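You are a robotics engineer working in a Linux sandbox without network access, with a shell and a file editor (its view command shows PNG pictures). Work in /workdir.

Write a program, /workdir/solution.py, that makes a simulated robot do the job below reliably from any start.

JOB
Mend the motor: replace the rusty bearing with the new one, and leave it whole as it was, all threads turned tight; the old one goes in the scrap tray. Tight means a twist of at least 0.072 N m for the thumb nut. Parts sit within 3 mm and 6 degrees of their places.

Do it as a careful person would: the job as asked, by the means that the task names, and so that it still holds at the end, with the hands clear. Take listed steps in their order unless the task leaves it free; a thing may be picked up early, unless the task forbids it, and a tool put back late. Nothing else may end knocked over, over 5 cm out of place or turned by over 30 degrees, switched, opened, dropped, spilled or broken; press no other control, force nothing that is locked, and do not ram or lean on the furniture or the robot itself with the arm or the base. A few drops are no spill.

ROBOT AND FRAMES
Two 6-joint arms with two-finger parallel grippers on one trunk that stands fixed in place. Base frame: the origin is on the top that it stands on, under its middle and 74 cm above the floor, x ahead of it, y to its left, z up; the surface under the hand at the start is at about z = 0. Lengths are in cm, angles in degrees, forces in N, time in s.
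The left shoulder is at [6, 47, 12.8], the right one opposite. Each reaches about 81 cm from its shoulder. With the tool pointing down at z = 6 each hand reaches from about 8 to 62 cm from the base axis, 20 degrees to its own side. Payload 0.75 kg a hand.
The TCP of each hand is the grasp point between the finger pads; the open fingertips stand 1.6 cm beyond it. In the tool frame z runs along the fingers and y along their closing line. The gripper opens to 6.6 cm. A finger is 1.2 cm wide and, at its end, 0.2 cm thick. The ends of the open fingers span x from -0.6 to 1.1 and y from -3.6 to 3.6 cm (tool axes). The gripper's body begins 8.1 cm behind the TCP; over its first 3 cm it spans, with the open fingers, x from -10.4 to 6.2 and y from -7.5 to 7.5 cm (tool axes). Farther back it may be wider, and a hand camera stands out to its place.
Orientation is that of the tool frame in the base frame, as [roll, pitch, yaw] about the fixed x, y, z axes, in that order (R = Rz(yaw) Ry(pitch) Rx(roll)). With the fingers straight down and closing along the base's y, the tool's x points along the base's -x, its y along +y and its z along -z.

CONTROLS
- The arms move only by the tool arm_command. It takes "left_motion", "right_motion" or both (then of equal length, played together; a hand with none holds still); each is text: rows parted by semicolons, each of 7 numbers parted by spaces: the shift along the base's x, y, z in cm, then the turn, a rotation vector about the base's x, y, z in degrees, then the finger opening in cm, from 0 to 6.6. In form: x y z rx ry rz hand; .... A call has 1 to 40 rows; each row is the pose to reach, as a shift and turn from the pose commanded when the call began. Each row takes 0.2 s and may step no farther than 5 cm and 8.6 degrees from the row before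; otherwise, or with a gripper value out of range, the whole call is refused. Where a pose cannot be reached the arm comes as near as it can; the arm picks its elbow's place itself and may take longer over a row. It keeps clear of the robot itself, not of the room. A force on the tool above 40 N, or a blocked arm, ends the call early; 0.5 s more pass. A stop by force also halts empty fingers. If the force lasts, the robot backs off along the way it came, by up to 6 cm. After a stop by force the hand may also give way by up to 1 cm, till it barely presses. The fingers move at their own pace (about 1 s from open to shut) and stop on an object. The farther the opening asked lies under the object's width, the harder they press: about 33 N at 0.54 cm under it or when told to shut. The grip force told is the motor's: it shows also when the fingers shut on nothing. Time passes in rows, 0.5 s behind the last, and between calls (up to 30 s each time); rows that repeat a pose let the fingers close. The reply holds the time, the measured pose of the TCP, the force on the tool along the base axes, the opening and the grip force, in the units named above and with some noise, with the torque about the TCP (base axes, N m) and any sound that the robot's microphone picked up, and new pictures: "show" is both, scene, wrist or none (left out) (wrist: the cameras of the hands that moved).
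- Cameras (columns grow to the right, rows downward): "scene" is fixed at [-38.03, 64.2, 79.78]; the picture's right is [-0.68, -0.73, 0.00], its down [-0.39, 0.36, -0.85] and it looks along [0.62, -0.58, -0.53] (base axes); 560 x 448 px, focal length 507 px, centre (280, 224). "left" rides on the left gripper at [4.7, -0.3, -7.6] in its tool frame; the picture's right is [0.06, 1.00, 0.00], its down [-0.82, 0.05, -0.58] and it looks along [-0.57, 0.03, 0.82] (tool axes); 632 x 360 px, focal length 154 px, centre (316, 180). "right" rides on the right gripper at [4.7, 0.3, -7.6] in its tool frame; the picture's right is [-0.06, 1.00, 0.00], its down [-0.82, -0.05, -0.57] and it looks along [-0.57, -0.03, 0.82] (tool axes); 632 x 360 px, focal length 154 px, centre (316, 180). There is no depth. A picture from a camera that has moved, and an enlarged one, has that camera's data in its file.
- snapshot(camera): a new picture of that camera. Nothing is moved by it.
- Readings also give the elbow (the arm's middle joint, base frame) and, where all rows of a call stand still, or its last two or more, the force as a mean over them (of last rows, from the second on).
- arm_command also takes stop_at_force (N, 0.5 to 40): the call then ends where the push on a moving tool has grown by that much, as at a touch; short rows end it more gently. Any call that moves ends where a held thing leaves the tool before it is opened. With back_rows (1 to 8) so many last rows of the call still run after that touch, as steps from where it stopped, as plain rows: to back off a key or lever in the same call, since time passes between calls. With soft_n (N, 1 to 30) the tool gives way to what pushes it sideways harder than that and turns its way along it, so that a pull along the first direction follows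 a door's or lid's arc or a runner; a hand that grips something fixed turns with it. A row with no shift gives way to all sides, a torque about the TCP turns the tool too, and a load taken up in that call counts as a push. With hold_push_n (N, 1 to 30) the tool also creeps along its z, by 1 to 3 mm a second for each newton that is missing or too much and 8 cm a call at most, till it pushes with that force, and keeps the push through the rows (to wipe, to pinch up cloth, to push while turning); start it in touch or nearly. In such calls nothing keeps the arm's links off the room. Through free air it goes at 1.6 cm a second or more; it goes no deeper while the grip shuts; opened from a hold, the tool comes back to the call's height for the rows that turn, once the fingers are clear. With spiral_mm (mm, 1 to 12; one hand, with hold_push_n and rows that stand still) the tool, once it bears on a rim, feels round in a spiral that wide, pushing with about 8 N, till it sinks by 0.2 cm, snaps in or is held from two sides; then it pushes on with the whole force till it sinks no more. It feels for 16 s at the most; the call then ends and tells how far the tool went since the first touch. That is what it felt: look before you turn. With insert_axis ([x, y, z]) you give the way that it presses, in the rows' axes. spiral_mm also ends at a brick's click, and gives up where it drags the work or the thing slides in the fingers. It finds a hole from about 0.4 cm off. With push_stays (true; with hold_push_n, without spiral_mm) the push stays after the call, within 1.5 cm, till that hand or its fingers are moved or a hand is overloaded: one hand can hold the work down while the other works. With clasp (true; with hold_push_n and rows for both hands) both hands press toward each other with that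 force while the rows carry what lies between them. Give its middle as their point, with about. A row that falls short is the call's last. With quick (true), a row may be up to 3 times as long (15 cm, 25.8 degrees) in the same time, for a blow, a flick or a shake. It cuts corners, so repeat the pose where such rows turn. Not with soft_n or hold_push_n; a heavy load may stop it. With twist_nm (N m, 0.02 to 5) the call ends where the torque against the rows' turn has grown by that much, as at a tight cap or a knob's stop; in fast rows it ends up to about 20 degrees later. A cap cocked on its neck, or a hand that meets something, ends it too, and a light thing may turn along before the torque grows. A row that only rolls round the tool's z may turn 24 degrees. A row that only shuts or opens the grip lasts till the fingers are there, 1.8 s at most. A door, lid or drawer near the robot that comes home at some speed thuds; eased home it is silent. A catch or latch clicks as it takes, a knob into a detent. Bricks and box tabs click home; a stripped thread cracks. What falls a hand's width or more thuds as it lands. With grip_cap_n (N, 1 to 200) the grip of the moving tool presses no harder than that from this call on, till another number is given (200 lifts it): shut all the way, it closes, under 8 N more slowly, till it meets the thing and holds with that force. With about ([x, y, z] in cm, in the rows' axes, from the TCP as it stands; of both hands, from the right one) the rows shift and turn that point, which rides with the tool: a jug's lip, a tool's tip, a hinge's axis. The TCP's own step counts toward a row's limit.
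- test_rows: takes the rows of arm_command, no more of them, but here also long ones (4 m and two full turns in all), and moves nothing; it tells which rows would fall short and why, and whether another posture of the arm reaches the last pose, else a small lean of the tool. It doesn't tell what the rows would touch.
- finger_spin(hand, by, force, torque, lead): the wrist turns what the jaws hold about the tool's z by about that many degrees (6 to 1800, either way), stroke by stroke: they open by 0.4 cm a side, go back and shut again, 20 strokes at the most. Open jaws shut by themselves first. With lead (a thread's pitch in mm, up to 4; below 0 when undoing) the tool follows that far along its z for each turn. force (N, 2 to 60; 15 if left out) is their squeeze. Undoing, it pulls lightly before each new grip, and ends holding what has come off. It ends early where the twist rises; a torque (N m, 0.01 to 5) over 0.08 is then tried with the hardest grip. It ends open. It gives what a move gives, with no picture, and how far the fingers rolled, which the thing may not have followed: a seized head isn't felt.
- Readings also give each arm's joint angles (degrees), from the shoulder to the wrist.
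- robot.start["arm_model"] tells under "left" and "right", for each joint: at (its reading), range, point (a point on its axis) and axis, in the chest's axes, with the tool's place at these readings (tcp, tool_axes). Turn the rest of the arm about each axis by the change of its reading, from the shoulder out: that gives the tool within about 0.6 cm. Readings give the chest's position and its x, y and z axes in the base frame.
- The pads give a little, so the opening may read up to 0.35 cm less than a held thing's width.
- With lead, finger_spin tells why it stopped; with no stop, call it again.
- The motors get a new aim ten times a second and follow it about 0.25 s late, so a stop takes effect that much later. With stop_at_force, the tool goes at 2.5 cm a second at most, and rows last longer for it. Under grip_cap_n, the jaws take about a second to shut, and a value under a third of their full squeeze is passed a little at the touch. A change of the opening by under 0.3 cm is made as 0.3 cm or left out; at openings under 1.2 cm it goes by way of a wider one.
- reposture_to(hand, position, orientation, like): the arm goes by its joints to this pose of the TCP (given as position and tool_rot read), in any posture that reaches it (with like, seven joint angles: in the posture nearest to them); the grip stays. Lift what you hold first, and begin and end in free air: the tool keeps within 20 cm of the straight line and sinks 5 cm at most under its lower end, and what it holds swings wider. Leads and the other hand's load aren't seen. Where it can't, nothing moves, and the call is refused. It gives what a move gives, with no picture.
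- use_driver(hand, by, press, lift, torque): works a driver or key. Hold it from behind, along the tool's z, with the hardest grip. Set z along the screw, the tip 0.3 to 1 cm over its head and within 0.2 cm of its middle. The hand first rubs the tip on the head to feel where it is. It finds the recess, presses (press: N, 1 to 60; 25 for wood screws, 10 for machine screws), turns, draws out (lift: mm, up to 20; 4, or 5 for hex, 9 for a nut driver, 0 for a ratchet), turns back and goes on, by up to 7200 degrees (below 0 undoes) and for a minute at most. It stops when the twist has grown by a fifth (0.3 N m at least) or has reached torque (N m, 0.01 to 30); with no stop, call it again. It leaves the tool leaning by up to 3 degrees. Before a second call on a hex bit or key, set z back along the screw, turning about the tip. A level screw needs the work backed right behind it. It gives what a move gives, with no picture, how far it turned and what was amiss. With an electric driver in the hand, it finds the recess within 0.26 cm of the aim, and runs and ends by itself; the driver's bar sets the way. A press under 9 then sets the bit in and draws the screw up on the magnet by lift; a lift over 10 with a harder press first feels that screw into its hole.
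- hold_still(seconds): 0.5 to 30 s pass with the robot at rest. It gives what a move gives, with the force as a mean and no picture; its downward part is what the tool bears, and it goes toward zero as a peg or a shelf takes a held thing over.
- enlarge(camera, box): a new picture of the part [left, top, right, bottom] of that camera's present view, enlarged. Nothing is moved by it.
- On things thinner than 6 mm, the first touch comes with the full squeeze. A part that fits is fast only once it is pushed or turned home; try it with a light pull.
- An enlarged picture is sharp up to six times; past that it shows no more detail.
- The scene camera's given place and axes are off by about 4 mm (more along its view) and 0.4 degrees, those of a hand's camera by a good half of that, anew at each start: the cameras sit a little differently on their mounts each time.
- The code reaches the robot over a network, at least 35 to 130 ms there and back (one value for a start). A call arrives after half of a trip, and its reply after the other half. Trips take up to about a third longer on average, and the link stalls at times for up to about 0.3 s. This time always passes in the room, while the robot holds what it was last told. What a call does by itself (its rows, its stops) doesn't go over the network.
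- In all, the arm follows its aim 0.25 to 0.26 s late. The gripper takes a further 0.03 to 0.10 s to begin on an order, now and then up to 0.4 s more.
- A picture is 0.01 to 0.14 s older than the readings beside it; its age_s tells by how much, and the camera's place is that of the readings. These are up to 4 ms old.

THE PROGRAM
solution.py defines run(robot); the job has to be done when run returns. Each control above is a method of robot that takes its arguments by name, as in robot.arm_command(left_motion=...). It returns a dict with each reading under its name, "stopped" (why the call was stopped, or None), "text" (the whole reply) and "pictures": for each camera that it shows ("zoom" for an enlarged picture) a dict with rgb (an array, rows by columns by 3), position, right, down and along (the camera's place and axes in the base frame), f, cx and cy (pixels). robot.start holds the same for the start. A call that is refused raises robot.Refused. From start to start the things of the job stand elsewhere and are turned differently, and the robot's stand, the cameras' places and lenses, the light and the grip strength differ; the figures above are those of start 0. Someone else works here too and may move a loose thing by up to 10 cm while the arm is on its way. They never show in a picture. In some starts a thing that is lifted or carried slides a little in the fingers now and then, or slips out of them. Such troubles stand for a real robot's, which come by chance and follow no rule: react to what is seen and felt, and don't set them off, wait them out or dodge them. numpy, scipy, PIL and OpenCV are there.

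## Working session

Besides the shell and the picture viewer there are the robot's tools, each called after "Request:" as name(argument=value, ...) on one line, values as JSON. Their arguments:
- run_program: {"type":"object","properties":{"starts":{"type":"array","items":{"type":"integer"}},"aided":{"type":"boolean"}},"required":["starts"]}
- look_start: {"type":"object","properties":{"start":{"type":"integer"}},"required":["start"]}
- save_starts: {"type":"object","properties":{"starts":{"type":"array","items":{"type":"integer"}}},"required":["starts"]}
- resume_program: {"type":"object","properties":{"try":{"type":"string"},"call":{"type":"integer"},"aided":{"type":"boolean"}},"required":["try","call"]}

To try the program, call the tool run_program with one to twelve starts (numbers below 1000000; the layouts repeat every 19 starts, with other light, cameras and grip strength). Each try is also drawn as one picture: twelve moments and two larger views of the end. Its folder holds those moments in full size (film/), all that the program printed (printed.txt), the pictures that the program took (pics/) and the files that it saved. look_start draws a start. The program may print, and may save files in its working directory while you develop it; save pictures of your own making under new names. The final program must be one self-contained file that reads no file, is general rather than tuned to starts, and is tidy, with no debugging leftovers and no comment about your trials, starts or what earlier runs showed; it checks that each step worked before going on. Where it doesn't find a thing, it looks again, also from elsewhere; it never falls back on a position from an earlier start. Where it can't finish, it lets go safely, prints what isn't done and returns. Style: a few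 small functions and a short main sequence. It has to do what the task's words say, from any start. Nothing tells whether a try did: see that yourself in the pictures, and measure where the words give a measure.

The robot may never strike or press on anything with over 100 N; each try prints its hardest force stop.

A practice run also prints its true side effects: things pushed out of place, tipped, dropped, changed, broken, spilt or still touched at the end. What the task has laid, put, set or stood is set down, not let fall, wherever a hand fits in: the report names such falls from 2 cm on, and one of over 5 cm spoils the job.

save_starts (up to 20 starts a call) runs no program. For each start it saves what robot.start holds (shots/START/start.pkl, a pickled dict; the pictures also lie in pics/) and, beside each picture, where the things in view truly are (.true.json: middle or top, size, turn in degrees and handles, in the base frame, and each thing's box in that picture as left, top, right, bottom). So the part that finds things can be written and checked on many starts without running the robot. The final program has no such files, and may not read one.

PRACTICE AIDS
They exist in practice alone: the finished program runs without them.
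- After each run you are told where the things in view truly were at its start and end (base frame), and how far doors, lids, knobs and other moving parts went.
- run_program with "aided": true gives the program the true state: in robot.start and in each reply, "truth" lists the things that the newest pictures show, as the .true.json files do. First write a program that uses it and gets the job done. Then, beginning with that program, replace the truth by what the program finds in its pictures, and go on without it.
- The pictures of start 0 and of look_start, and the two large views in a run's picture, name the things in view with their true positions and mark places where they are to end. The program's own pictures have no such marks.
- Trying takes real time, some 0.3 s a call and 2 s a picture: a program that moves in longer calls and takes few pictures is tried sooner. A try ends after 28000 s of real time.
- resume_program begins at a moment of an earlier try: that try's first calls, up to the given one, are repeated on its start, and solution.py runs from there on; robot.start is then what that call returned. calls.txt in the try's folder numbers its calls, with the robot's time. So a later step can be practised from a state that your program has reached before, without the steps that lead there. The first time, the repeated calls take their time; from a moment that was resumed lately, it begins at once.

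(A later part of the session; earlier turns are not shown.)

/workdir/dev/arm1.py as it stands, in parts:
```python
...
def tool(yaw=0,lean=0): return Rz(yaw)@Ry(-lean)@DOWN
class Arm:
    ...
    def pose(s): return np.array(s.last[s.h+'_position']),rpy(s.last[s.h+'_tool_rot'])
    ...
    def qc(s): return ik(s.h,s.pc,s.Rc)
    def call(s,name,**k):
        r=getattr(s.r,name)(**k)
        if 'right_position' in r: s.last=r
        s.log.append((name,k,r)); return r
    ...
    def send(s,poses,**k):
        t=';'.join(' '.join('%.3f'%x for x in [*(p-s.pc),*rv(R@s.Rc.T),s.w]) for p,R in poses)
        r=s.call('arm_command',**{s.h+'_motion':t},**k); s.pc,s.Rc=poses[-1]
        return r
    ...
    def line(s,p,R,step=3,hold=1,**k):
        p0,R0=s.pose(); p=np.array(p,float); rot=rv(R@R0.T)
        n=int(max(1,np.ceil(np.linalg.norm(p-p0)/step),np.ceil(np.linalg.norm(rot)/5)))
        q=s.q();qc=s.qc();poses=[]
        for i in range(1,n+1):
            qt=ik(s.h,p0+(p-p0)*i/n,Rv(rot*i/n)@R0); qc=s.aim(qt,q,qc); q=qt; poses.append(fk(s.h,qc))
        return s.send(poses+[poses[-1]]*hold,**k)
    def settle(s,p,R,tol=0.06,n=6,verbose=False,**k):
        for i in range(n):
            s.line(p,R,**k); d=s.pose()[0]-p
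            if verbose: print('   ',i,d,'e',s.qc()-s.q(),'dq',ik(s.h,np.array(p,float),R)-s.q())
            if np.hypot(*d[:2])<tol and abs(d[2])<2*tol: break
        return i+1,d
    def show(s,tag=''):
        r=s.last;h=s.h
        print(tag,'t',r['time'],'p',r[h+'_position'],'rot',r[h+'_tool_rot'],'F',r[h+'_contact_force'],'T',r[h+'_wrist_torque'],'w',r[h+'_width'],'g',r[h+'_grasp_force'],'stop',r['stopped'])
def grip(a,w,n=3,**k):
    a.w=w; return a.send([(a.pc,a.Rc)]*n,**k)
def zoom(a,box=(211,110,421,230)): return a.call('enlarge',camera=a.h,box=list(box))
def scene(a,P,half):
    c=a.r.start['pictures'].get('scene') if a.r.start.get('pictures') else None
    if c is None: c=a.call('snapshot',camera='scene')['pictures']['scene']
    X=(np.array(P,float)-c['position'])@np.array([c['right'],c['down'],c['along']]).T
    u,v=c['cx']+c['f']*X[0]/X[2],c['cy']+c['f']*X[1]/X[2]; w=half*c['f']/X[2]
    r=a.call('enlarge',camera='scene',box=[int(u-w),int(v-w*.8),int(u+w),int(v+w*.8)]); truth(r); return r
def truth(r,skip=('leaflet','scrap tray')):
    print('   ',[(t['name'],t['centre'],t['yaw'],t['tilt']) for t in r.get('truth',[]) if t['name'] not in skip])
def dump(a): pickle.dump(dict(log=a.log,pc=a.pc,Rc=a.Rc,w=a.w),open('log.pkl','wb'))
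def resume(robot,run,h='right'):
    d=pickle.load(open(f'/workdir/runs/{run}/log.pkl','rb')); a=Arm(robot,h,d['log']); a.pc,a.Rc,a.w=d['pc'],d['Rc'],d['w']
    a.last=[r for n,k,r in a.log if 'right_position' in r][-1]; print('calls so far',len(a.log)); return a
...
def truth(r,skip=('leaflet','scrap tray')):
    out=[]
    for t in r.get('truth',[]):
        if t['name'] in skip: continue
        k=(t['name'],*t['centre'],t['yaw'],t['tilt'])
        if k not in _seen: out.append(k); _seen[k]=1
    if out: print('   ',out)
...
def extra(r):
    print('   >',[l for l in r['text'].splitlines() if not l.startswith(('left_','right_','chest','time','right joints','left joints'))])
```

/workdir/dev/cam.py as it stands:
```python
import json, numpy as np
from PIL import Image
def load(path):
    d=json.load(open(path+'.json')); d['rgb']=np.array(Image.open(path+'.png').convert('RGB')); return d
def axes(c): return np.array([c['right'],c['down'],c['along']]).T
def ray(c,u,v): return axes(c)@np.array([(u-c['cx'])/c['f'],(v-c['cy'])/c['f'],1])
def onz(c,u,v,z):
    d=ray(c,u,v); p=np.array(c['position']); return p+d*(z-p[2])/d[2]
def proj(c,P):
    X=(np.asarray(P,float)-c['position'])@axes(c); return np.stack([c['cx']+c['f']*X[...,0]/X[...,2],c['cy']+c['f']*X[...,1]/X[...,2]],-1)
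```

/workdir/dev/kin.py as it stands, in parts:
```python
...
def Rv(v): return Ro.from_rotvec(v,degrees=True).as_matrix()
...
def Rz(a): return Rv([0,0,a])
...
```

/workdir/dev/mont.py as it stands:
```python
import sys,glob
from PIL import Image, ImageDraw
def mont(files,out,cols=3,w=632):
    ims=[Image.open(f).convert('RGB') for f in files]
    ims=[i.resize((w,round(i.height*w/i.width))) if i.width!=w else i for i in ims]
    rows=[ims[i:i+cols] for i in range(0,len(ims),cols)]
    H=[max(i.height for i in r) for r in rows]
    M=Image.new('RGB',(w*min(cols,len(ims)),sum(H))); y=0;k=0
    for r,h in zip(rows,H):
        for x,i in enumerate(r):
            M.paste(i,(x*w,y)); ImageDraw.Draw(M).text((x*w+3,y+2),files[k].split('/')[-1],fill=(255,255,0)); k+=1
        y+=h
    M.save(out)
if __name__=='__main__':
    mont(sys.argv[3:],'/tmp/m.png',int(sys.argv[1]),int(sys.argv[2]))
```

View /tmp/m.png

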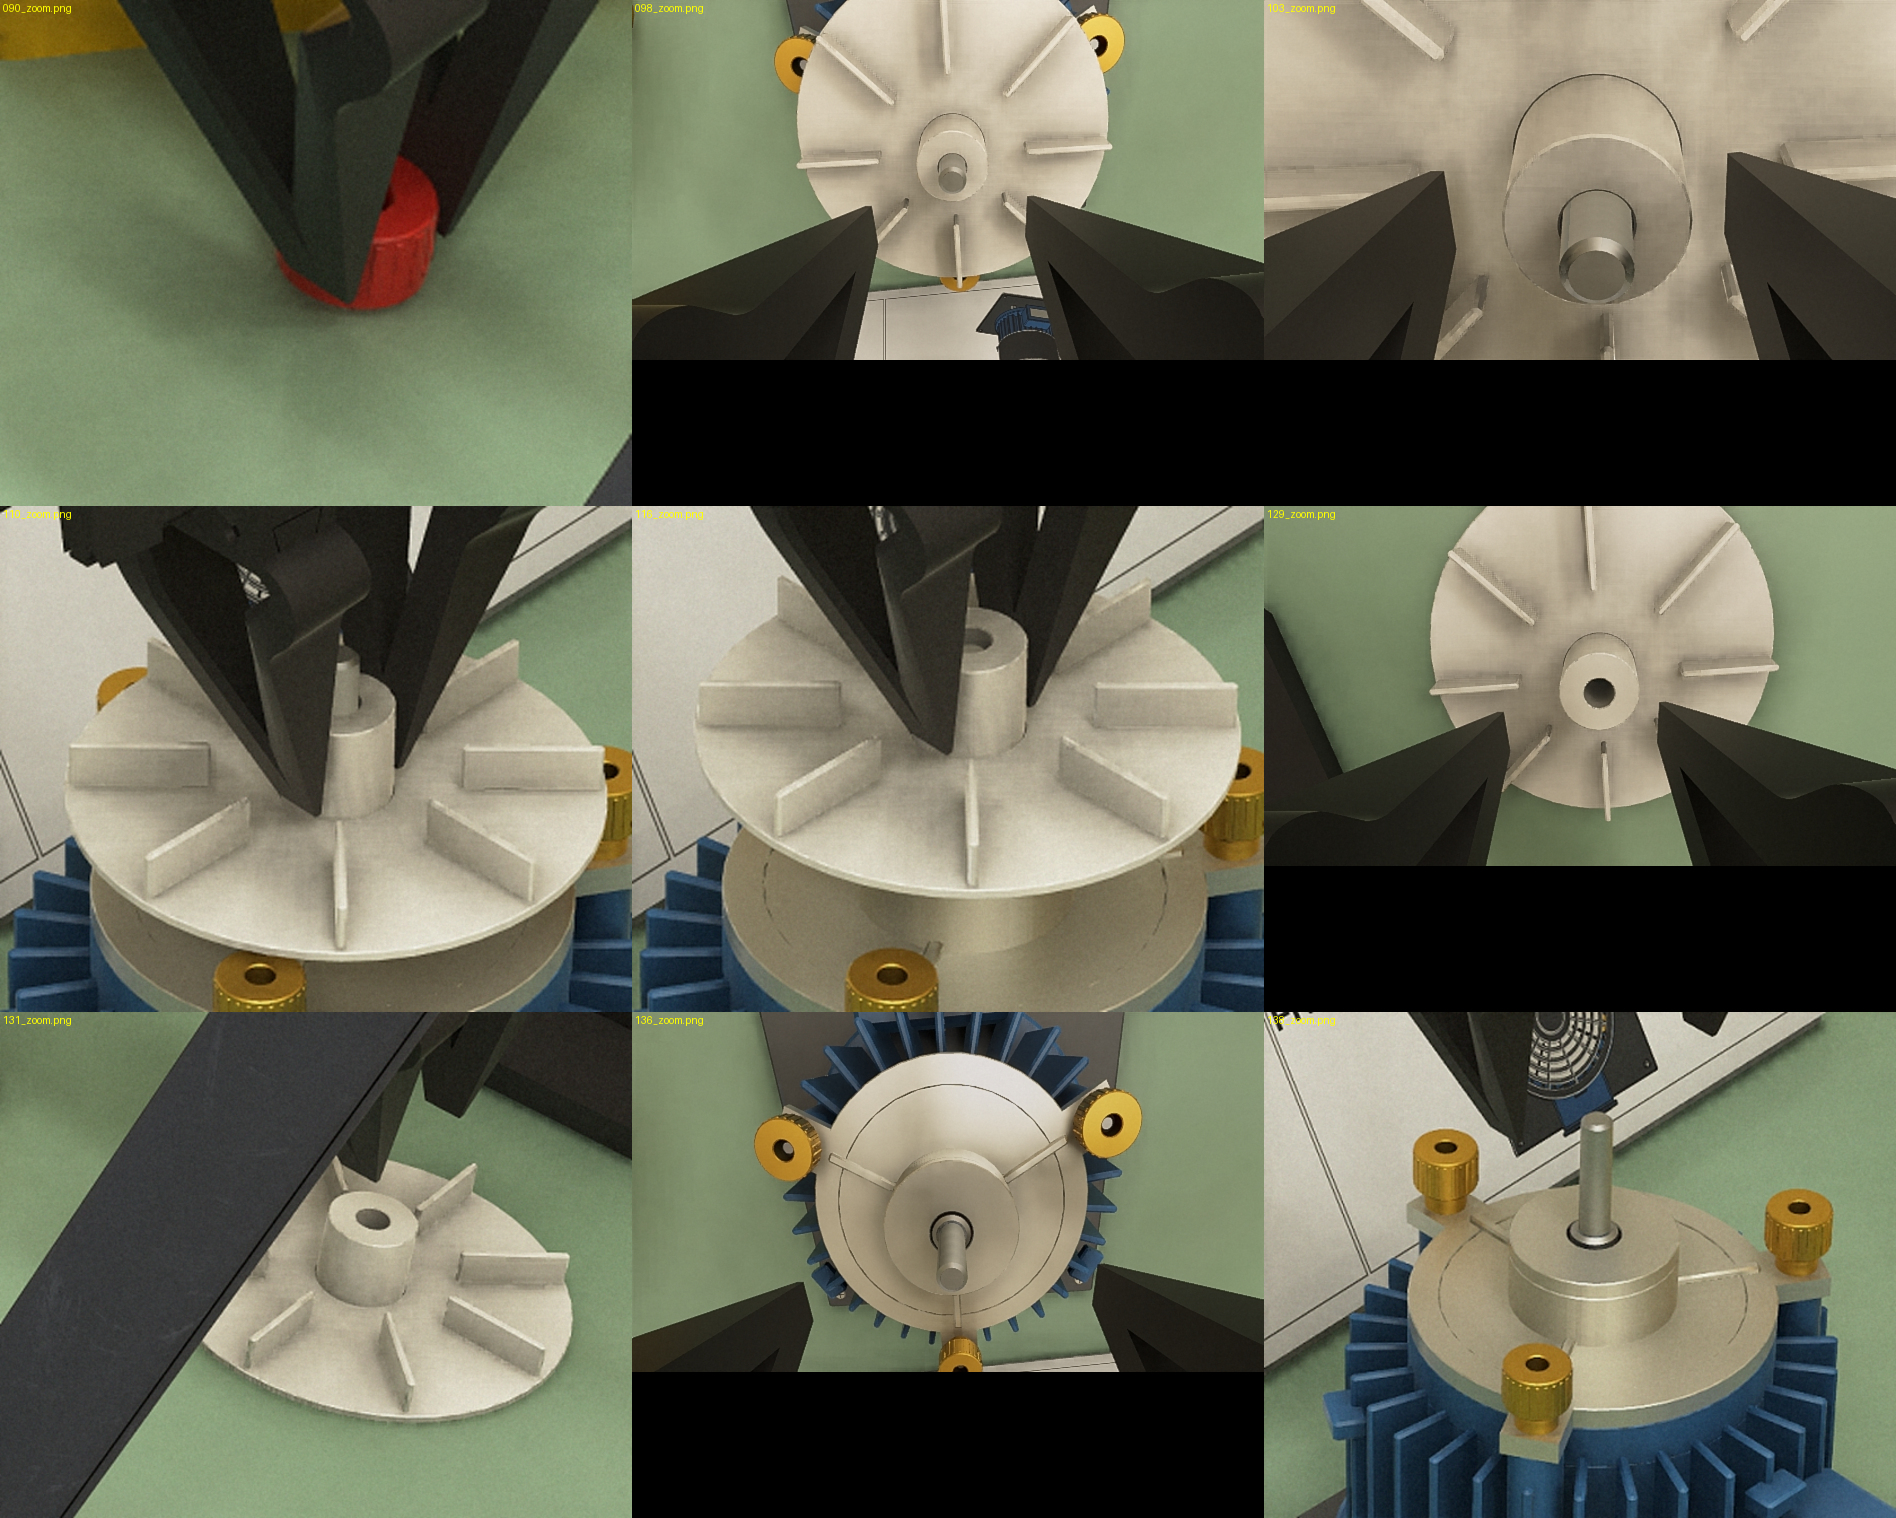

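```bash
cd /workdir
cat > solution.py <<'E'
import sys,os,time
sys.path.insert(0,'/workdir/dev')
from arm1 import *
def run(robot):
    a=resume(robot,'010_start0')
    dR=Rv([3.6,.3,-3.3]); dp=np.array([-.97,1.0,-.15]); R=dR.T@tool(0)
    P=lambda z,x=22.3,y=-5.68: np.array([x,y,z])-dp
    a.w=3.0
    a.line(P(20),R); a.settle(P(16),R,n=2,tol=.1); zoom(a,(263,120,368,180))
    a.settle(P(14),R,n=3,tol=.1); a.show(); zoom(a,(263,120,368,180)); scene(a,[22.3,-5.7,13],3)
    for i in range(4):
        r=a.call('finger_spin',hand='right',by=-360,lead=-1.0); a.show('spin'); extra(r); print(r['right_joint angles']); scene(a,[22.3,-5.7,13],3)
    dump(a)
E
```

```text
(no output)
```

Request:
resume_program(try="010_start0", call=121, aided=true)

```text
start 0: the program ran to its end; ended at 293 s after 22 calls; force stops 0; side effects: none; picture: runs/011_start0/film.png
truly, at the start (base frame, cm): new bearing middle [9.5, -6.6, 0.8], turned -85.0 degrees; fan wheel middle [25.0, -1.0, 14.8], turned -90.0 degrees; fan cowl middle [25.0, -1.0, 14.3], turned -90.0 degrees; scrap tray top [22.8, -25.6, 0.4], turned 146.0 degrees; scrap tray middle [22.8, -25.6, 1.4], turned 146.0 degrees; leaflet middle [49.1, -6.4, 13.3], turned -87.0 degrees
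truly, at the end (base frame, cm): new bearing middle [9.5, -6.6, 0.8], turned -85.0 degrees; end shield middle [25.7, -1.0, 12.1], turned -90.0 degrees; fan wheel middle [4.3, -27.2, 1.1], turned -91.0 degrees; thumb nut middle [30.4, -1.0, 12.5], turned -90.0 degrees; thumb nut middle [22.3, 3.7, 12.5], turned -90.0 degrees; thumb nut middle [22.3, -5.7, 12.8], turned 88.0 degrees; fan collar middle [14.0, -18.3, 0.6], turned -92.0 degrees; fan cowl middle [34.6, -40.1, 5.1], turned -91.0 degrees; scrap tray top [22.8, -25.6, 0.4], turned 146.0 degrees; scrap tray middle [22.8, -25.6, 1.4], turned 146.0 degrees; leaflet middle [49.1, -6.4, 13.3], turned -87.0 degrees
calls so far 121
 t 93.2 p [23.24, -6.63, 13.9] rot [-176.4, 0.0, -176.8] F [-4.3, -9.1, -0.2] T [-0.24, 0.02, -0.01] w 2.98 g 0.2 stop None
    [('new bearing', 9.5, -6.6, 0.8, -85.0, 0), ('end shield', 25.7, -1.0, 12.1, -90.0, 0), ('fan wheel', 4.3, -27.2, 1.1, -91.0, 0), ('thumb nut', 30.4, -1.0, 12.5, -90.0, 0), ('thumb nut', 22.3, 3.7, 12.5, -90.0, 0), ('thumb nut', 22.3, -5.7, 12.5, -90.0, 0), ('fan collar', 14.0, -18.3, 0.6, -92.0, 0), ('fan cowl', 34.6, -40.1, 5.1, -91.0, 0)]
spin t 120.0 p [23.17, -6.65, 13.86] rot [176.5, 2.0, 32.3] F [-1.1, -2.9, -1.3] T [0.25, -0.12, -0.02] w 2.56 g 0.0 stop None
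   > ['fingers rolled: -360.0', 'strokes: 3']
[67.7, 19.4, 0.0, 80.8, -1.8, 83.3, -144.4]
    [('thumb nut', 22.3, -5.7, 12.6, -107.0, 0)]
spin t 182.2 p [23.07, -6.73, 14.15] rot [176.7, 2.1, 41.6] F [-0.5, -1.2, -1.5] T [0.21, -0.12, 0.03] w 6.59 g 0.0 stop None
   > ['fingers rolled: -195.0', 'strokes: 3']
[68.0, 18.9, 0.0, 81.0, -2.0, 83.4, -153.5]
    [('thumb nut', 22.3, -5.7, 12.6, 91.0, 0)]
spin t 241.6 p [23.23, -6.65, 14.23] rot [176.9, -2.7, -36.1] F [-0.8, -4.1, -2.1] T [0.26, -0.16, 0.07] w 2.56 g 0.1 stop None
   > ['fingers rolled: -360.0', 'strokes: 5']
[67.7, 19.3, 0.0, 80.3, -1.9, 84.1, -75.9]
    [('thumb nut', 22.3, -5.7, 12.7, 87.0, 0)]
spin t 293.3 p [23.2, -6.62, 14.53] rot [176.2, 1.7, 26.8] F [-1.3, -4.2, -1.7] T [0.18, -0.13, 0.03] w 4.58 g 0.1 stop None
   > ['fingers rolled: -360.0', 'strokes: 4']
[67.8, 19.3, 0.0, 79.7, -1.8, 84.7, -138.9]
    [('thumb nut', 22.3, -5.7, 12.8, 88.0, 0)]
```

```bash
cd /workdir; d=$(ls -d runs/*|tail -1); echo $d; cat $d/printed.txt | head -8; tail -1 $d/calls.txt; python3 dev/mont.py 3 500 $(ls $d/pics/*zoom.png | tail -6)
```

```text
runs/011_start0
calls so far 121
 t 93.2 p [23.24, -6.63, 13.9] rot [-176.4, 0.0, -176.8] F [-4.3, -9.1, -0.2] T [-0.24, 0.02, -0.01] w 2.98 g 0.2 stop None
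    [('new bearing', 9.5, -6.6, 0.8, -85.0, 0), ('end shield', 25.7, -1.0, 12.1, -90.0, 0), ('fan wheel', 4.3, -27.2, 1.1, -91.0, 0), ('thumb nut', 30.4, -1.0, 12.5, -90.0, 0), ('thumb nut', 22.3, 3.7, 12.5, -90.0, 0), ('thumb nut', 22.3, -5.7, 12.5, -90.0, 0), ('fan collar', 14.0, -18.3, 0.6, -92.0, 0), ('fan cowl', 34.6, -40.1, 5.1, -91.0, 0)]
spin t 120.0 p [23.17, -6.65, 13.86] rot [176.5, 2.0, 32.3] F [-1.1, -2.9, -1.3] T [0.25, -0.12, -0.02] w 2.56 g 0.0 stop None
   > ['fingers rolled: -360.0', 'strokes: 3']
[67.7, 19.4, 0.0, 80.8, -1.8, 83.3, -144.4]
    [('thumb nut', 22.3, -5.7, 12.6, -107.0, 0)]
spin t 182.2 p [23.07, -6.73, 14.15] rot [176.7, 2.1, 41.6] F [-0.5, -1.2, -1.5] T [0.21, -0.12, 0.03] w 6.59 g 0.0 stop None
143 293.4 s enlarge
```

View /tmp/m.png

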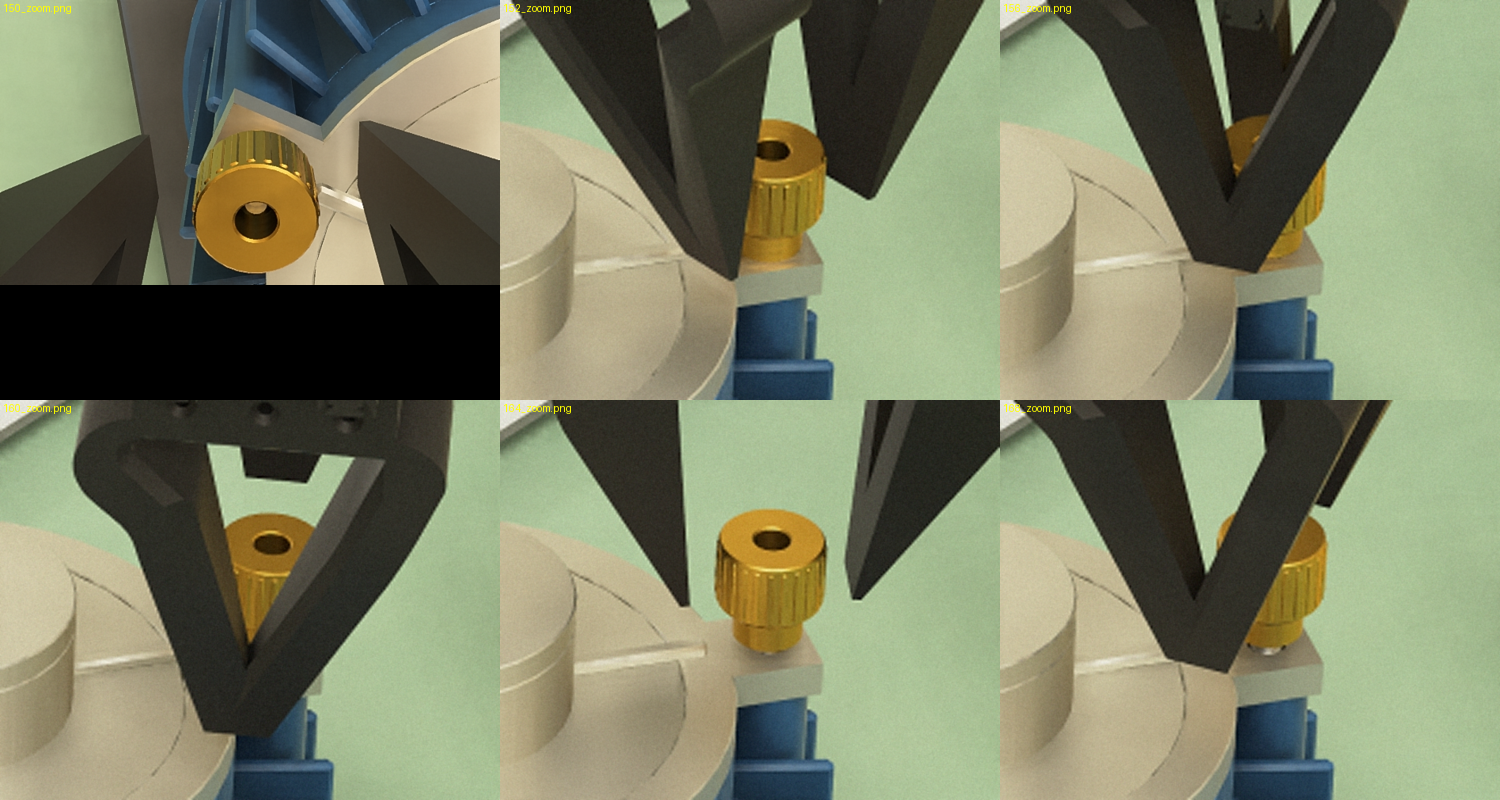

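```bash
cd /workdir; ls runs; cat dev/arm1.py; cat runs/011_start0/calls.txt | tail -24
```

```text
002_start0
003_start0
004_start0
005_start0
006_start0
007_start0
008_start12
008_start14
008_start16
008_start18
008_start2
008_start6
009_start0
010_start0
011_start0
from kin import *
import pickle
DOWN=np.diag([-1.,1,-1])
def tool(yaw=0,lean=0): return Rz(yaw)@Ry(-lean)@DOWN
class Arm:
    def __init__(s,robot,h,log):
        s.r=robot;s.h=h;s.log=log;s.last=robot.start;s.w=6.6
        s.pc,s.Rc=s.pose()
    def pose(s): return np.array(s.last[s.h+'_position']),rpy(s.last[s.h+'_tool_rot'])
    def q(s): return ik(s.h,*s.pose())
    def qc(s): return ik(s.h,s.pc,s.Rc)
    def call(s,name,**k):
        r=getattr(s.r,name)(**k)
        if 'right_position' in r: s.last=r
        s.log.append((name,k,r)); return r
    def reposture(s,p,R):
        s.call('reposture_to',hand=s.h,position=[float(x) for x in p],orientation=[float(x) for x in Ro.from_matrix(R).as_euler('xyz',degrees=True)])
        s.pc,s.Rc=np.array(p,float),R
    def send(s,poses,**k):
        t=';'.join(' '.join('%.3f'%x for x in [*(p-s.pc),*rv(R@s.Rc.T),s.w]) for p,R in poses)
        r=s.call('arm_command',**{s.h+'_motion':t},**k); s.pc,s.Rc=poses[-1]
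        return r
    def edges(s,q):
        r=np.hypot(*(fk(s.h,q)[0]-SH[s.h])[:2])
        return np.array([-.12,-(.4+.04*r),-.6,-.2,-.35,-.3]),np.array([.25,.012*r-.3,.1,.2,.3,.3])
    def aim(s,qt,q,qc,dead=0.04):
        lo,hi=s.edges(qt); d=qt-q; e=qc-q
        return qt+np.where(d>dead,np.maximum(hi,np.minimum(e,hi+1)),np.where(d<-dead,np.minimum(lo,np.maximum(e,lo-1)),np.clip(e,lo*.75+hi*.25,lo*.25+hi*.75)))
    def line(s,p,R,step=3,hold=1,**k):
        p0,R0=s.pose(); p=np.array(p,float); rot=rv(R@R0.T)
        n=int(max(1,np.ceil(np.linalg.norm(p-p0)/step),np.ceil(np.linalg.norm(rot)/5)))
        q=s.q();qc=s.qc();poses=[]
        for i in range(1,n+1):
            qt=ik(s.h,p0+(p-p0)*i/n,Rv(rot*i/n)@R0); qc=s.aim(qt,q,qc); q=qt; poses.append(fk(s.h,qc))
        return s.send(poses+[poses[-1]]*hold,**k)
    def settle(s,p,R,tol=0.06,n=6,verbose=False,**k):
        for i in range(n):
            s.line(p,R,**k); d=s.pose()[0]-p
            if verbose: print('   ',i,d,'e',s.qc()-s.q(),'dq',ik(s.h,np.array(p,float),R)-s.q())
            if np.hypot(*d[:2])<tol and abs(d[2])<2*tol: break
        return i+1,d
    def show(s,tag=''):
        r=s.last;h=s.h
        print(tag,'t',r['time'],'p',r[h+'_position'],'rot',r[h+'_tool_rot'],'F',r[h+'_contact_force'],'T',r[h+'_wrist_torque'],'w',r[h+'_width'],'g',r[h+'_grasp_force'],'stop',r['stopped'])
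def grip(a,w,n=3,**k):
    a.w=w; return a.send([(a.pc,a.Rc)]*n,**k)
def zoom(a,box=(211,110,421,230)): return a.call('enlarge',camera=a.h,box=list(box))
def scene(a,P,half):
    c=a.r.start['pictures'].get('scene') if a.r.start.get('pictures') else None
    if c is None: c=a.call('snapshot',camera='scene')['pictures']['scene']
    X=(np.array(P,float)-c['position'])@np.array([c['right'],c['down'],c['along']]).T
    u,v=c['cx']+c['f']*X[0]/X[2],c['cy']+c['f']*X[1]/X[2]; w=half*c['f']/X[2]
    r=a.call('enlarge',camera='scene',box=[int(u-w),int(v-w*.8),int(u+w),int(v+w*.8)]); truth(r); return r
def truth(r,skip=('leaflet','scrap tray')):
    print('   ',[(t['name'],t['centre'],t['yaw'],t['tilt']) for t in r.get('truth',[]) if t['name'] not in skip])
def dump(a): pickle.dump(dict(log=a.log,pc=a.pc,Rc=a.Rc,w=a.w),open('log.pkl','wb'))
def resume(robot,run,h='right'):
    d=pickle.load(open(f'/workdir/runs/{run}/log.pkl','rb')); a=Arm(robot,h,d['log']); a.pc,a.Rc,a.w=d['pc'],d['Rc'],d['w']
    a.last=[r for n,k,r in a.log if 'right_position' in r][-1]; print('calls so far',len(a.log)); return a
np.set_printoptions(precision=2,suppress=True,linewidth=200)
_seen={}
def truth(r,skip=('leaflet','scrap tray')):
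    out=[]
    for t in r.get('truth',[]):
        if t['name'] in skip: continue
        k=(t['name'],*t['centre'],t['yaw'],t['tilt'])
        if k not in _seen: out.append(k); _seen[k]=1
    if out: print('   ',out)
def sync(a):
    p,R=a.pose()
    r=a.call('reposture_to',hand=a.h,position=[float(x) for x in p],orientation=[float(x) for x in Ro.from_matrix(R).as_euler('xyz',degrees=True)],like=list(a.last[a.h+'_joint angles']))
    a.pc,a.Rc=p,R
def extra(r):
    print('   >',[l for l in r['text'].splitlines() if not l.startswith(('left_','right_','chest','time','right joints','left joints'))])
120 86.9 s snapshot
121 87.0 s enlarge
122 88.2 s arm_command
123 89.3 s arm_command
124 90.3 s arm_command
125 90.3 s enlarge
126 91.3 s arm_command
127 92.3 s arm_command
128 93.2 s arm_command
129 93.3 s enlarge
130 93.3 s snapshot
131 93.4 s enlarge
132 120.0 s finger_spin
133 120.0 s snapshot
134 120.1 s enlarge
135 182.2 s finger_spin
136 182.3 s snapshot
137 182.3 s enlarge
138 241.6 s finger_spin
139 241.7 s snapshot
140 241.8 s enlarge
141 293.3 s finger_spin
142 293.3 s snapshot
143 293.4 s enlarge
```

```bash
cd /workdir; cat >> dev/arm1.py <<'E'
def roll(a,q5,rise=0,step=24,pre=0,**k):
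    q=a.qc(); d=q5-q[5]; n=int(np.ceil(abs(d)/(step-.01))); P=[(a.pc,a.Rc)]*pre
    for i in range(1,n+1): P.append((a.pc+[0,0,rise*i/n],a.Rc@Rz(d*i/n)))
    return a.send(P,**k)
def scene(a,P,half):
    if not hasattr(a,'sc'): a.sc=a.call('snapshot',camera='scene')['pictures']['scene']
    c=a.sc
    X=(np.array(P,float)-c['position'])@np.array([c['right'],c['down'],c['along']]).T
    u,v=c['cx']+c['f']*X[0]/X[2],c['cy']+c['f']*X[1]/X[2]; w=half*c['f']/X[2]
    r=a.call('enlarge',camera='scene',box=[int(u-w),int(v-w*.8),int(u+w),int(v+w*.8)]); truth(r); return r
E
cat > solution.py <<'E'
import sys,os,time
sys.path.insert(0,'/workdir/dev')
from arm1 import *
def run(robot):
    a=resume(robot,'010_start0')
    dR=Rv([3.6,.3,-3.3]); dp=np.array([-.97,1.0,-.15]); R=dR.T@tool(0)
    P=lambda z,x=22.3,y=-5.68: np.array([x,y,z])-dp
    a.w=2.8
    a.line(P(20),R); a.settle(P(16),R,n=2,tol=.1);  a.settle(P(14),R,n=3,tol=.1); a.show()
    for q5 in (-160,-80,0,80,160):
        roll(a,q5); a.show(f'roll {q5}'); print(a.qc(),a.q()); zoom(a,(263,130,368,190))
    for i in range(10):
        grip(a,0,n=1); a.show('grip')
        roll(a,-160,rise=.07); a.show('turned'); scene(a,[22.3,-5.7,13],3)
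        z0=a.pose()[0][2]; p0=a.pc.copy()
        if i>=3:
            for k in range(6):
                a.send([(a.pc+[0,0,.3],a.Rc)]); a.show('  pull')
                if a.pose()[0][2]-z0>.4 or a.last['right_contact_force'][2]<-15: break
            if a.pose()[0][2]-z0>.4: break
            a.send([(p0,a.Rc)])
        grip(a,2.8,n=1); roll(a,160)
    scene(a,[22.3,-5.7,13],3)
    dump(a)
E
```

```text
(no output)
```

Request:
resume_program(try="010_start0", call=121, aided=true)

```text
start 0: the program ran to its end; ended at 170 s after 66 calls; force stops 0; side effects: mo nut is still touched; picture: runs/012_start0/film.png
truly, at the start (base frame, cm): new bearing middle [9.5, -6.6, 0.8], turned -85.0 degrees; fan wheel middle [25.0, -1.0, 14.8], turned -90.0 degrees; fan cowl middle [25.0, -1.0, 14.3], turned -90.0 degrees; scrap tray top [22.8, -25.6, 0.4], turned 146.0 degrees; scrap tray middle [22.8, -25.6, 1.4], turned 146.0 degrees; leaflet middle [49.1, -6.4, 13.3], turned -87.0 degrees
truly, at the end (base frame, cm): new bearing middle [9.5, -6.6, 0.8], turned -85.0 degrees; end shield middle [25.7, -1.0, 12.1], turned -90.0 degrees; fan wheel middle [4.3, -27.2, 1.1], turned -91.0 degrees; thumb nut middle [30.4, -1.0, 12.5], turned -90.0 degrees; thumb nut middle [22.3, 3.7, 12.5], turned -90.0 degrees; thumb nut middle [22.3, -5.7, 13.6], turned -55.0 degrees; fan collar middle [14.0, -18.3, 0.6], turned -92.0 degrees; fan cowl middle [34.6, -40.1, 5.1], turned -91.0 degrees; rusty bearing middle [25.0, -1.0, 12.2], turned -90.0 degrees; scrap tray top [22.8, -25.6, 0.4], turned 146.0 degrees; scrap tray middle [22.8, -25.6, 1.4], turned 146.0 degrees; leaflet middle [49.1, -6.4, 13.3], turned -87.0 degrees
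  pull t 133.0 p [23.29, -6.51, 14.19] rot [177.1, 2.9, 47.4] F [-5.0, -7.1, -4.5] T [0.21, -0.22, -0.05] w 1.49 g 33.0 stop None
  pull t 133.8 p [23.29, -6.51, 14.2] rot [177.0, 3.1, 47.4] F [-5.6, -9.4, -10.5] T [0.3, -0.18, -0.05] w 1.49 g 33.3 stop None
  pull t 134.5 p [23.3, -6.51, 14.2] rot [177.0, 3.3, 47.5] F [-4.7, -8.0, -14.8] T [0.36, -0.19, -0.03] w 1.49 g 33.2 stop None
  pull t 135.3 p [23.3, -6.5, 14.21] rot [176.8, 3.8, 47.5] F [-5.8, -7.6, -16.7] T [0.3, -0.18, -0.02] w 1.49 g 33.2 stop None
grip t 141.5 p [23.22, -6.37, 13.92] rot [179.9, 4.2, 88.1] F [-1.4, 4.2, 1.0] T [-0.19, 0.15, 0.0] w 1.53 g 32.8 stop None
turned t 144.9 p [23.43, -6.4, 13.94] rot [176.9, 2.8, 47.0] F [-1.6, 2.8, 0.4] T [-0.27, -0.05, -0.02] w 1.49 g 32.5 stop None
    [('thumb nut', 22.3, -5.7, 12.8, 40.0, 0)]
  pull t 145.7 p [23.43, -6.39, 13.94] rot [177.0, 2.8, 47.7] F [-4.3, -4.8, -9.4] T [0.3, -0.26, -0.03] w 1.49 g 33.5 stop None
  pull t 146.5 p [23.43, -6.39, 13.94] rot [176.9, 3.1, 47.7] F [-4.2, -4.9, -13.7] T [0.33, -0.23, -0.02] w 1.49 g 32.7 stop None
  pull t 147.2 p [23.44, -6.38, 13.95] rot [176.8, 3.3, 47.7] F [-3.4, -4.9, -15.2] T [0.32, -0.21, -0.03] w 1.49 g 32.5 stop None
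grip t 153.4 p [23.27, -6.27, 13.84] rot [179.8, 4.4, 88.0] F [-0.2, 3.8, 0.4] T [0.02, 0.09, 0.02] w 1.49 g 33.0 stop None
turned t 156.7 p [23.41, -6.43, 13.88] rot [176.9, 3.1, 46.8] F [-0.9, 3.3, 1.3] T [-0.25, -0.06, -0.02] w 1.49 g 32.6 stop None
    [('thumb nut', 22.3, -5.7, 12.9, -7.0, 0)]
  pull t 157.6 p [23.41, -6.43, 13.88] rot [177.0, 3.2, 47.3] F [-4.1, -4.1, -9.3] T [0.23, -0.21, -0.03] w 1.49 g 33.1 stop None
  pull t 158.4 p [23.42, -6.43, 13.89] rot [176.9, 3.4, 47.3] F [-4.4, -5.6, -16.0] T [0.27, -0.21, -0.03] w 1.49 g 33.0 stop None
grip t 164.5 p [23.25, -6.31, 13.88] rot [179.8, 4.5, 87.9] F [-1.1, 4.6, -0.1] T [-0.17, 0.04, 0.0] w 1.47 g 33.0 stop None
turned t 167.8 p [23.47, -6.44, 13.94] rot [176.9, 3.2, 46.8] F [0.1, 3.3, 0.1] T [-0.22, 0.03, 0.01] w 1.47 g 33.3 stop None
    [('thumb nut', 22.3, -5.7, 13.0, -55.0, 1)]
  pull t 168.6 p [23.47, -6.44, 13.95] rot [177.0, 3.2, 47.2] F [-1.3, -0.9, -3.6] T [0.26, -0.11, -0.03] w 1.47 g 33.4 stop None
  pull t 169.4 p [23.44, -6.44, 14.2] rot [176.9, 3.4, 47.3] F [-3.2, -2.0, -5.0] T [0.26, -0.07, -0.02] w 1.47 g 33.1 stop None
  pull t 170.2 p [23.47, -6.45, 14.48] rot [176.8, 3.5, 47.3] F [-2.6, -2.5, -5.7] T [0.3, -0.08, 0.0] w 1.47 g 33.1 stop None
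    [('thumb nut', 22.3, -5.7, 13.6, -55.0, 1)]
```

```bash
cd /workdir; d=$(ls -d runs/*|tail -1); echo $d; cut -c1-150 $d/printed.txt | head -50; tail -1 $d/calls.txt; python3 dev/mont.py 3 500 $(ls $d/pics/*zoom.png | head -6 | tail -5) $(ls $d/pics/*zoom.png | tail -1)
```

```text
runs/012_start0
calls so far 121
 t 93.2 p [23.28, -6.66, 14.02] rot [-176.1, 0.4, -177.0] F [-4.4, -10.1, -2.8] T [0.19, -0.02, 0.02] w 2.77 g 0.0 stop None
roll -160 t 95.8 p [23.44, -6.66, 14.03] rot [177.0, 2.6, 47.0] F [-3.2, -6.5, -1.2] T [-0.08, 0.0, 0.0] w 2.77 g 0.1 stop None
[  67.42   19.24   79.64   -2.     83.71 -160.  ] [  67.48   19.45   80.45   -1.91   83.6  -159.31]
roll -80 t 97.2 p [23.51, -6.61, 14.05] rot [176.8, -2.6, -31.6] F [-4.0, -8.7, -3.6] T [0.23, -0.06, 0.0] w 2.77 g 0.1 stop None
[ 67.42  19.24  79.64  -2.    83.71 -80.  ] [ 67.5   19.64  80.11  -2.07  83.82 -80.55]
roll 0 t 98.7 p [23.56, -6.56, 14.04] rot [-178.0, -3.5, -111.8] F [1.2, 4.0, 3.5] T [-0.22, 0.15, -0.01] w 2.77 g 0.0 stop None
[67.42 19.24 79.64 -2.   83.71 -0.  ] [67.45 19.71 80.03 -2.06 83.74 -0.52]
roll 80 t 100.1 p [23.56, -6.53, 14.02] rot [-176.3, 1.4, 168.4] F [1.1, 0.3, 1.6] T [-0.13, 0.02, 0.03] w 2.77 g 0.1 stop None
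[67.42 19.24 79.64 -2.   83.71 80.  ] [67.48 19.7  80.08 -2.09 83.6  79.42]
roll 160 t 101.5 p [23.56, -6.54, 14.02] rot [179.3, 4.0, 88.5] F [0.6, 0.1, 2.3] T [-0.15, 0.02, 0.0] w 2.77 g 0.1 stop None
[ 67.42  19.24  79.64  -2.    83.71 160.  ] [ 67.48  19.76  79.99  -2.1   83.74 159.25]
grip t 102.5 p [23.21, -6.42, 13.98] rot [179.6, 3.9, 88.1] F [-2.6, -1.3, 1.7] T [0.02, 0.09, -0.01] w 1.51 g 33.1 stop None
turned t 105.9 p [23.29, -6.51, 13.99] rot [177.1, 2.8, 47.1] F [-0.9, 1.0, 7.1] T [-0.26, 0.01, -0.02] w 1.51 g 33.2 stop None
    [('new bearing', 9.5, -6.6, 0.8, -85.0, 0), ('end shield', 25.7, -1.0, 12.1, -90.0, 0), ('fan wheel', 4.3, -27.2, 1.1, -91.0, 0), ('thumb nut', 30
grip t 111.3 p [23.21, -6.47, 14.02] rot [179.7, 4.0, 88.0] F [-2.4, -1.3, 0.6] T [-0.16, 0.18, -0.01] w 1.53 g 33.1 stop None
turned t 114.7 p [23.28, -6.51, 14.05] rot [177.0, 2.9, 46.9] F [-3.3, -2.8, -0.2] T [-0.15, 0.08, -0.03] w 1.51 g 33.2 stop None
    [('thumb nut', 22.3, -5.7, 12.6, -179.0, 0)]
grip t 120.0 p [23.21, -6.46, 14.09] rot [179.8, 4.0, 88.2] F [-3.9, -4.0, 0.6] T [-0.18, 0.15, -0.02] w 1.53 g 32.9 stop None
turned t 123.4 p [23.27, -6.54, 14.12] rot [177.0, 2.8, 46.9] F [-2.6, -3.2, 0.1] T [-0.18, 0.13, -0.04] w 1.53 g 32.2 stop None
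    [('thumb nut', 22.3, -5.7, 12.7, 133.0, 0)]
grip t 128.7 p [23.22, -6.45, 14.18] rot [179.7, 4.0, 88.1] F [-1.9, 0.7, 2.8] T [-0.23, 0.14, 0.0] w 1.49 g 33.1 stop None
turned t 132.2 p [23.29, -6.52, 14.19] rot [177.1, 2.8, 47.2] F [-2.4, 0.2, 6.5] T [-0.21, -0.04, -0.01] w 1.49 g 32.7 stop None
    [('thumb nut', 22.3, -5.7, 12.8, 86.0, 0)]
  pull t 133.0 p [23.29, -6.51, 14.19] rot [177.1, 2.9, 47.4] F [-5.0, -7.1, -4.5] T [0.21, -0.22, -0.05] w 1.49 g 33.0 stop None
  pull t 133.8 p [23.29, -6.51, 14.2] rot [177.0, 3.1, 47.4] F [-5.6, -9.4, -10.5] T [0.3, -0.18, -0.05] w 1.49 g 33.3 stop None
  pull t 134.5 p [23.3, -6.51, 14.2] rot [177.0, 3.3, 47.5] F [-4.7, -8.0, -14.8] T [0.36, -0.19, -0.03] w 1.49 g 33.2 stop None
  pull t 135.3 p [23.3, -6.5, 14.21] rot [176.8, 3.8, 47.5] F [-5.8, -7.6, -16.7] T [0.3, -0.18, -0.02] w 1.49 g 33.2 stop None
grip t 141.5 p [23.22, -6.37, 13.92] rot [179.9, 4.2, 88.1] F [-1.4, 4.2, 1.0] T [-0.19, 0.15, 0.0] w 1.53 g 32.8 stop None
turned t 144.9 p [23.43, -6.4, 13.94] rot [176.9, 2.8, 47.0] F [-1.6, 2.8, 0.4] T [-0.27, -0.05, -0.02] w 1.49 g 32.5 stop None
    [('thumb nut', 22.3, -5.7, 12.8, 40.0, 0)]
  pull t 145.7 p [23.43, -6.39, 13.94] rot [177.0, 2.8, 47.7] F [-4.3, -4.8, -9.4] T [0.3, -0.26, -0.03] w 1.49 g 33.5 stop None
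  pull t 146.5 p [23.43, -6.39, 13.94] rot [176.9, 3.1, 47.7] F [-4.2, -4.9, -13.7] T [0.33, -0.23, -0.02] w 1.49 g 32.7 stop None
  pull t 147.2 p [23.44, -6.38, 13.95] rot [176.8, 3.3, 47.7] F [-3.4, -4.9, -15.2] T [0.32, -0.21, -0.03] w 1.49 g 32.5 stop None
grip t 153.4 p [23.27, -6.27, 13.84] rot [179.8, 4.4, 88.0] F [-0.2, 3.8, 0.4] T [0.02, 0.09, 0.02] w 1.49 g 33.0 stop None
turned t 156.7 p [23.41, -6.43, 13.88] rot [176.9, 3.1, 46.8] F [-0.9, 3.3, 1.3] T [-0.25, -0.06, -0.02] w 1.49 g 32.6 stop None
    [('thumb nut', 22.3, -5.7, 12.9, -7.0, 0)]
  pull t 157.6 p [23.41, -6.43, 13.88] rot [177.0, 3.2, 47.3] F [-4.1, -4.1, -9.3] T [0.23, -0.21, -0.03] w 1.49 g 33.1 stop None
  pull t 158.4 p [23.42, -6.43, 13.89] rot [176.9, 3.4, 47.3] F [-4.4, -5.6, -16.0] T [0.27, -0.21, -0.03] w 1.49 g 33.0 stop None
grip t 164.5 p [23.25, -6.31, 13.88] rot [179.8, 4.5, 87.9] F [-1.1, 4.6, -0.1] T [-0.17, 0.04, 0.0] w 1.47 g 33.0 stop None
turned t 167.8 p [23.47, -6.44, 13.94] rot [176.9, 3.2, 46.8] F [0.1, 3.3, 0.1] T [-0.22, 0.03, 0.01] w 1.47 g 33.3 stop None
    [('thumb nut', 22.3, -5.7, 13.0, -55.0, 1)]
  pull t 168.6 p [23.47, -6.44, 13.95] rot [177.0, 3.2, 47.2] F [-1.3, -0.9, -3.6] T [0.26, -0.11, -0.03] w 1.47 g 33.4 stop None
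  pull t 169.4 p [23.44, -6.44, 14.2] rot [176.9, 3.4, 47.3] F [-3.2, -2.0, -5.0] T [0.26, -0.07, -0.02] w 1.47 g 33.1 stop None
  pull t 170.2 p [23.47, -6.45, 14.48] rot [176.8, 3.5, 47.3] F [-2.6, -2.5, -5.7] T [0.3, -0.08, 0.0] w 1.47 g 33.1 stop None
    [('thumb nut', 22.3, -5.7, 13.6, -55.0, 1)]
187 170.2 s enlarge
```

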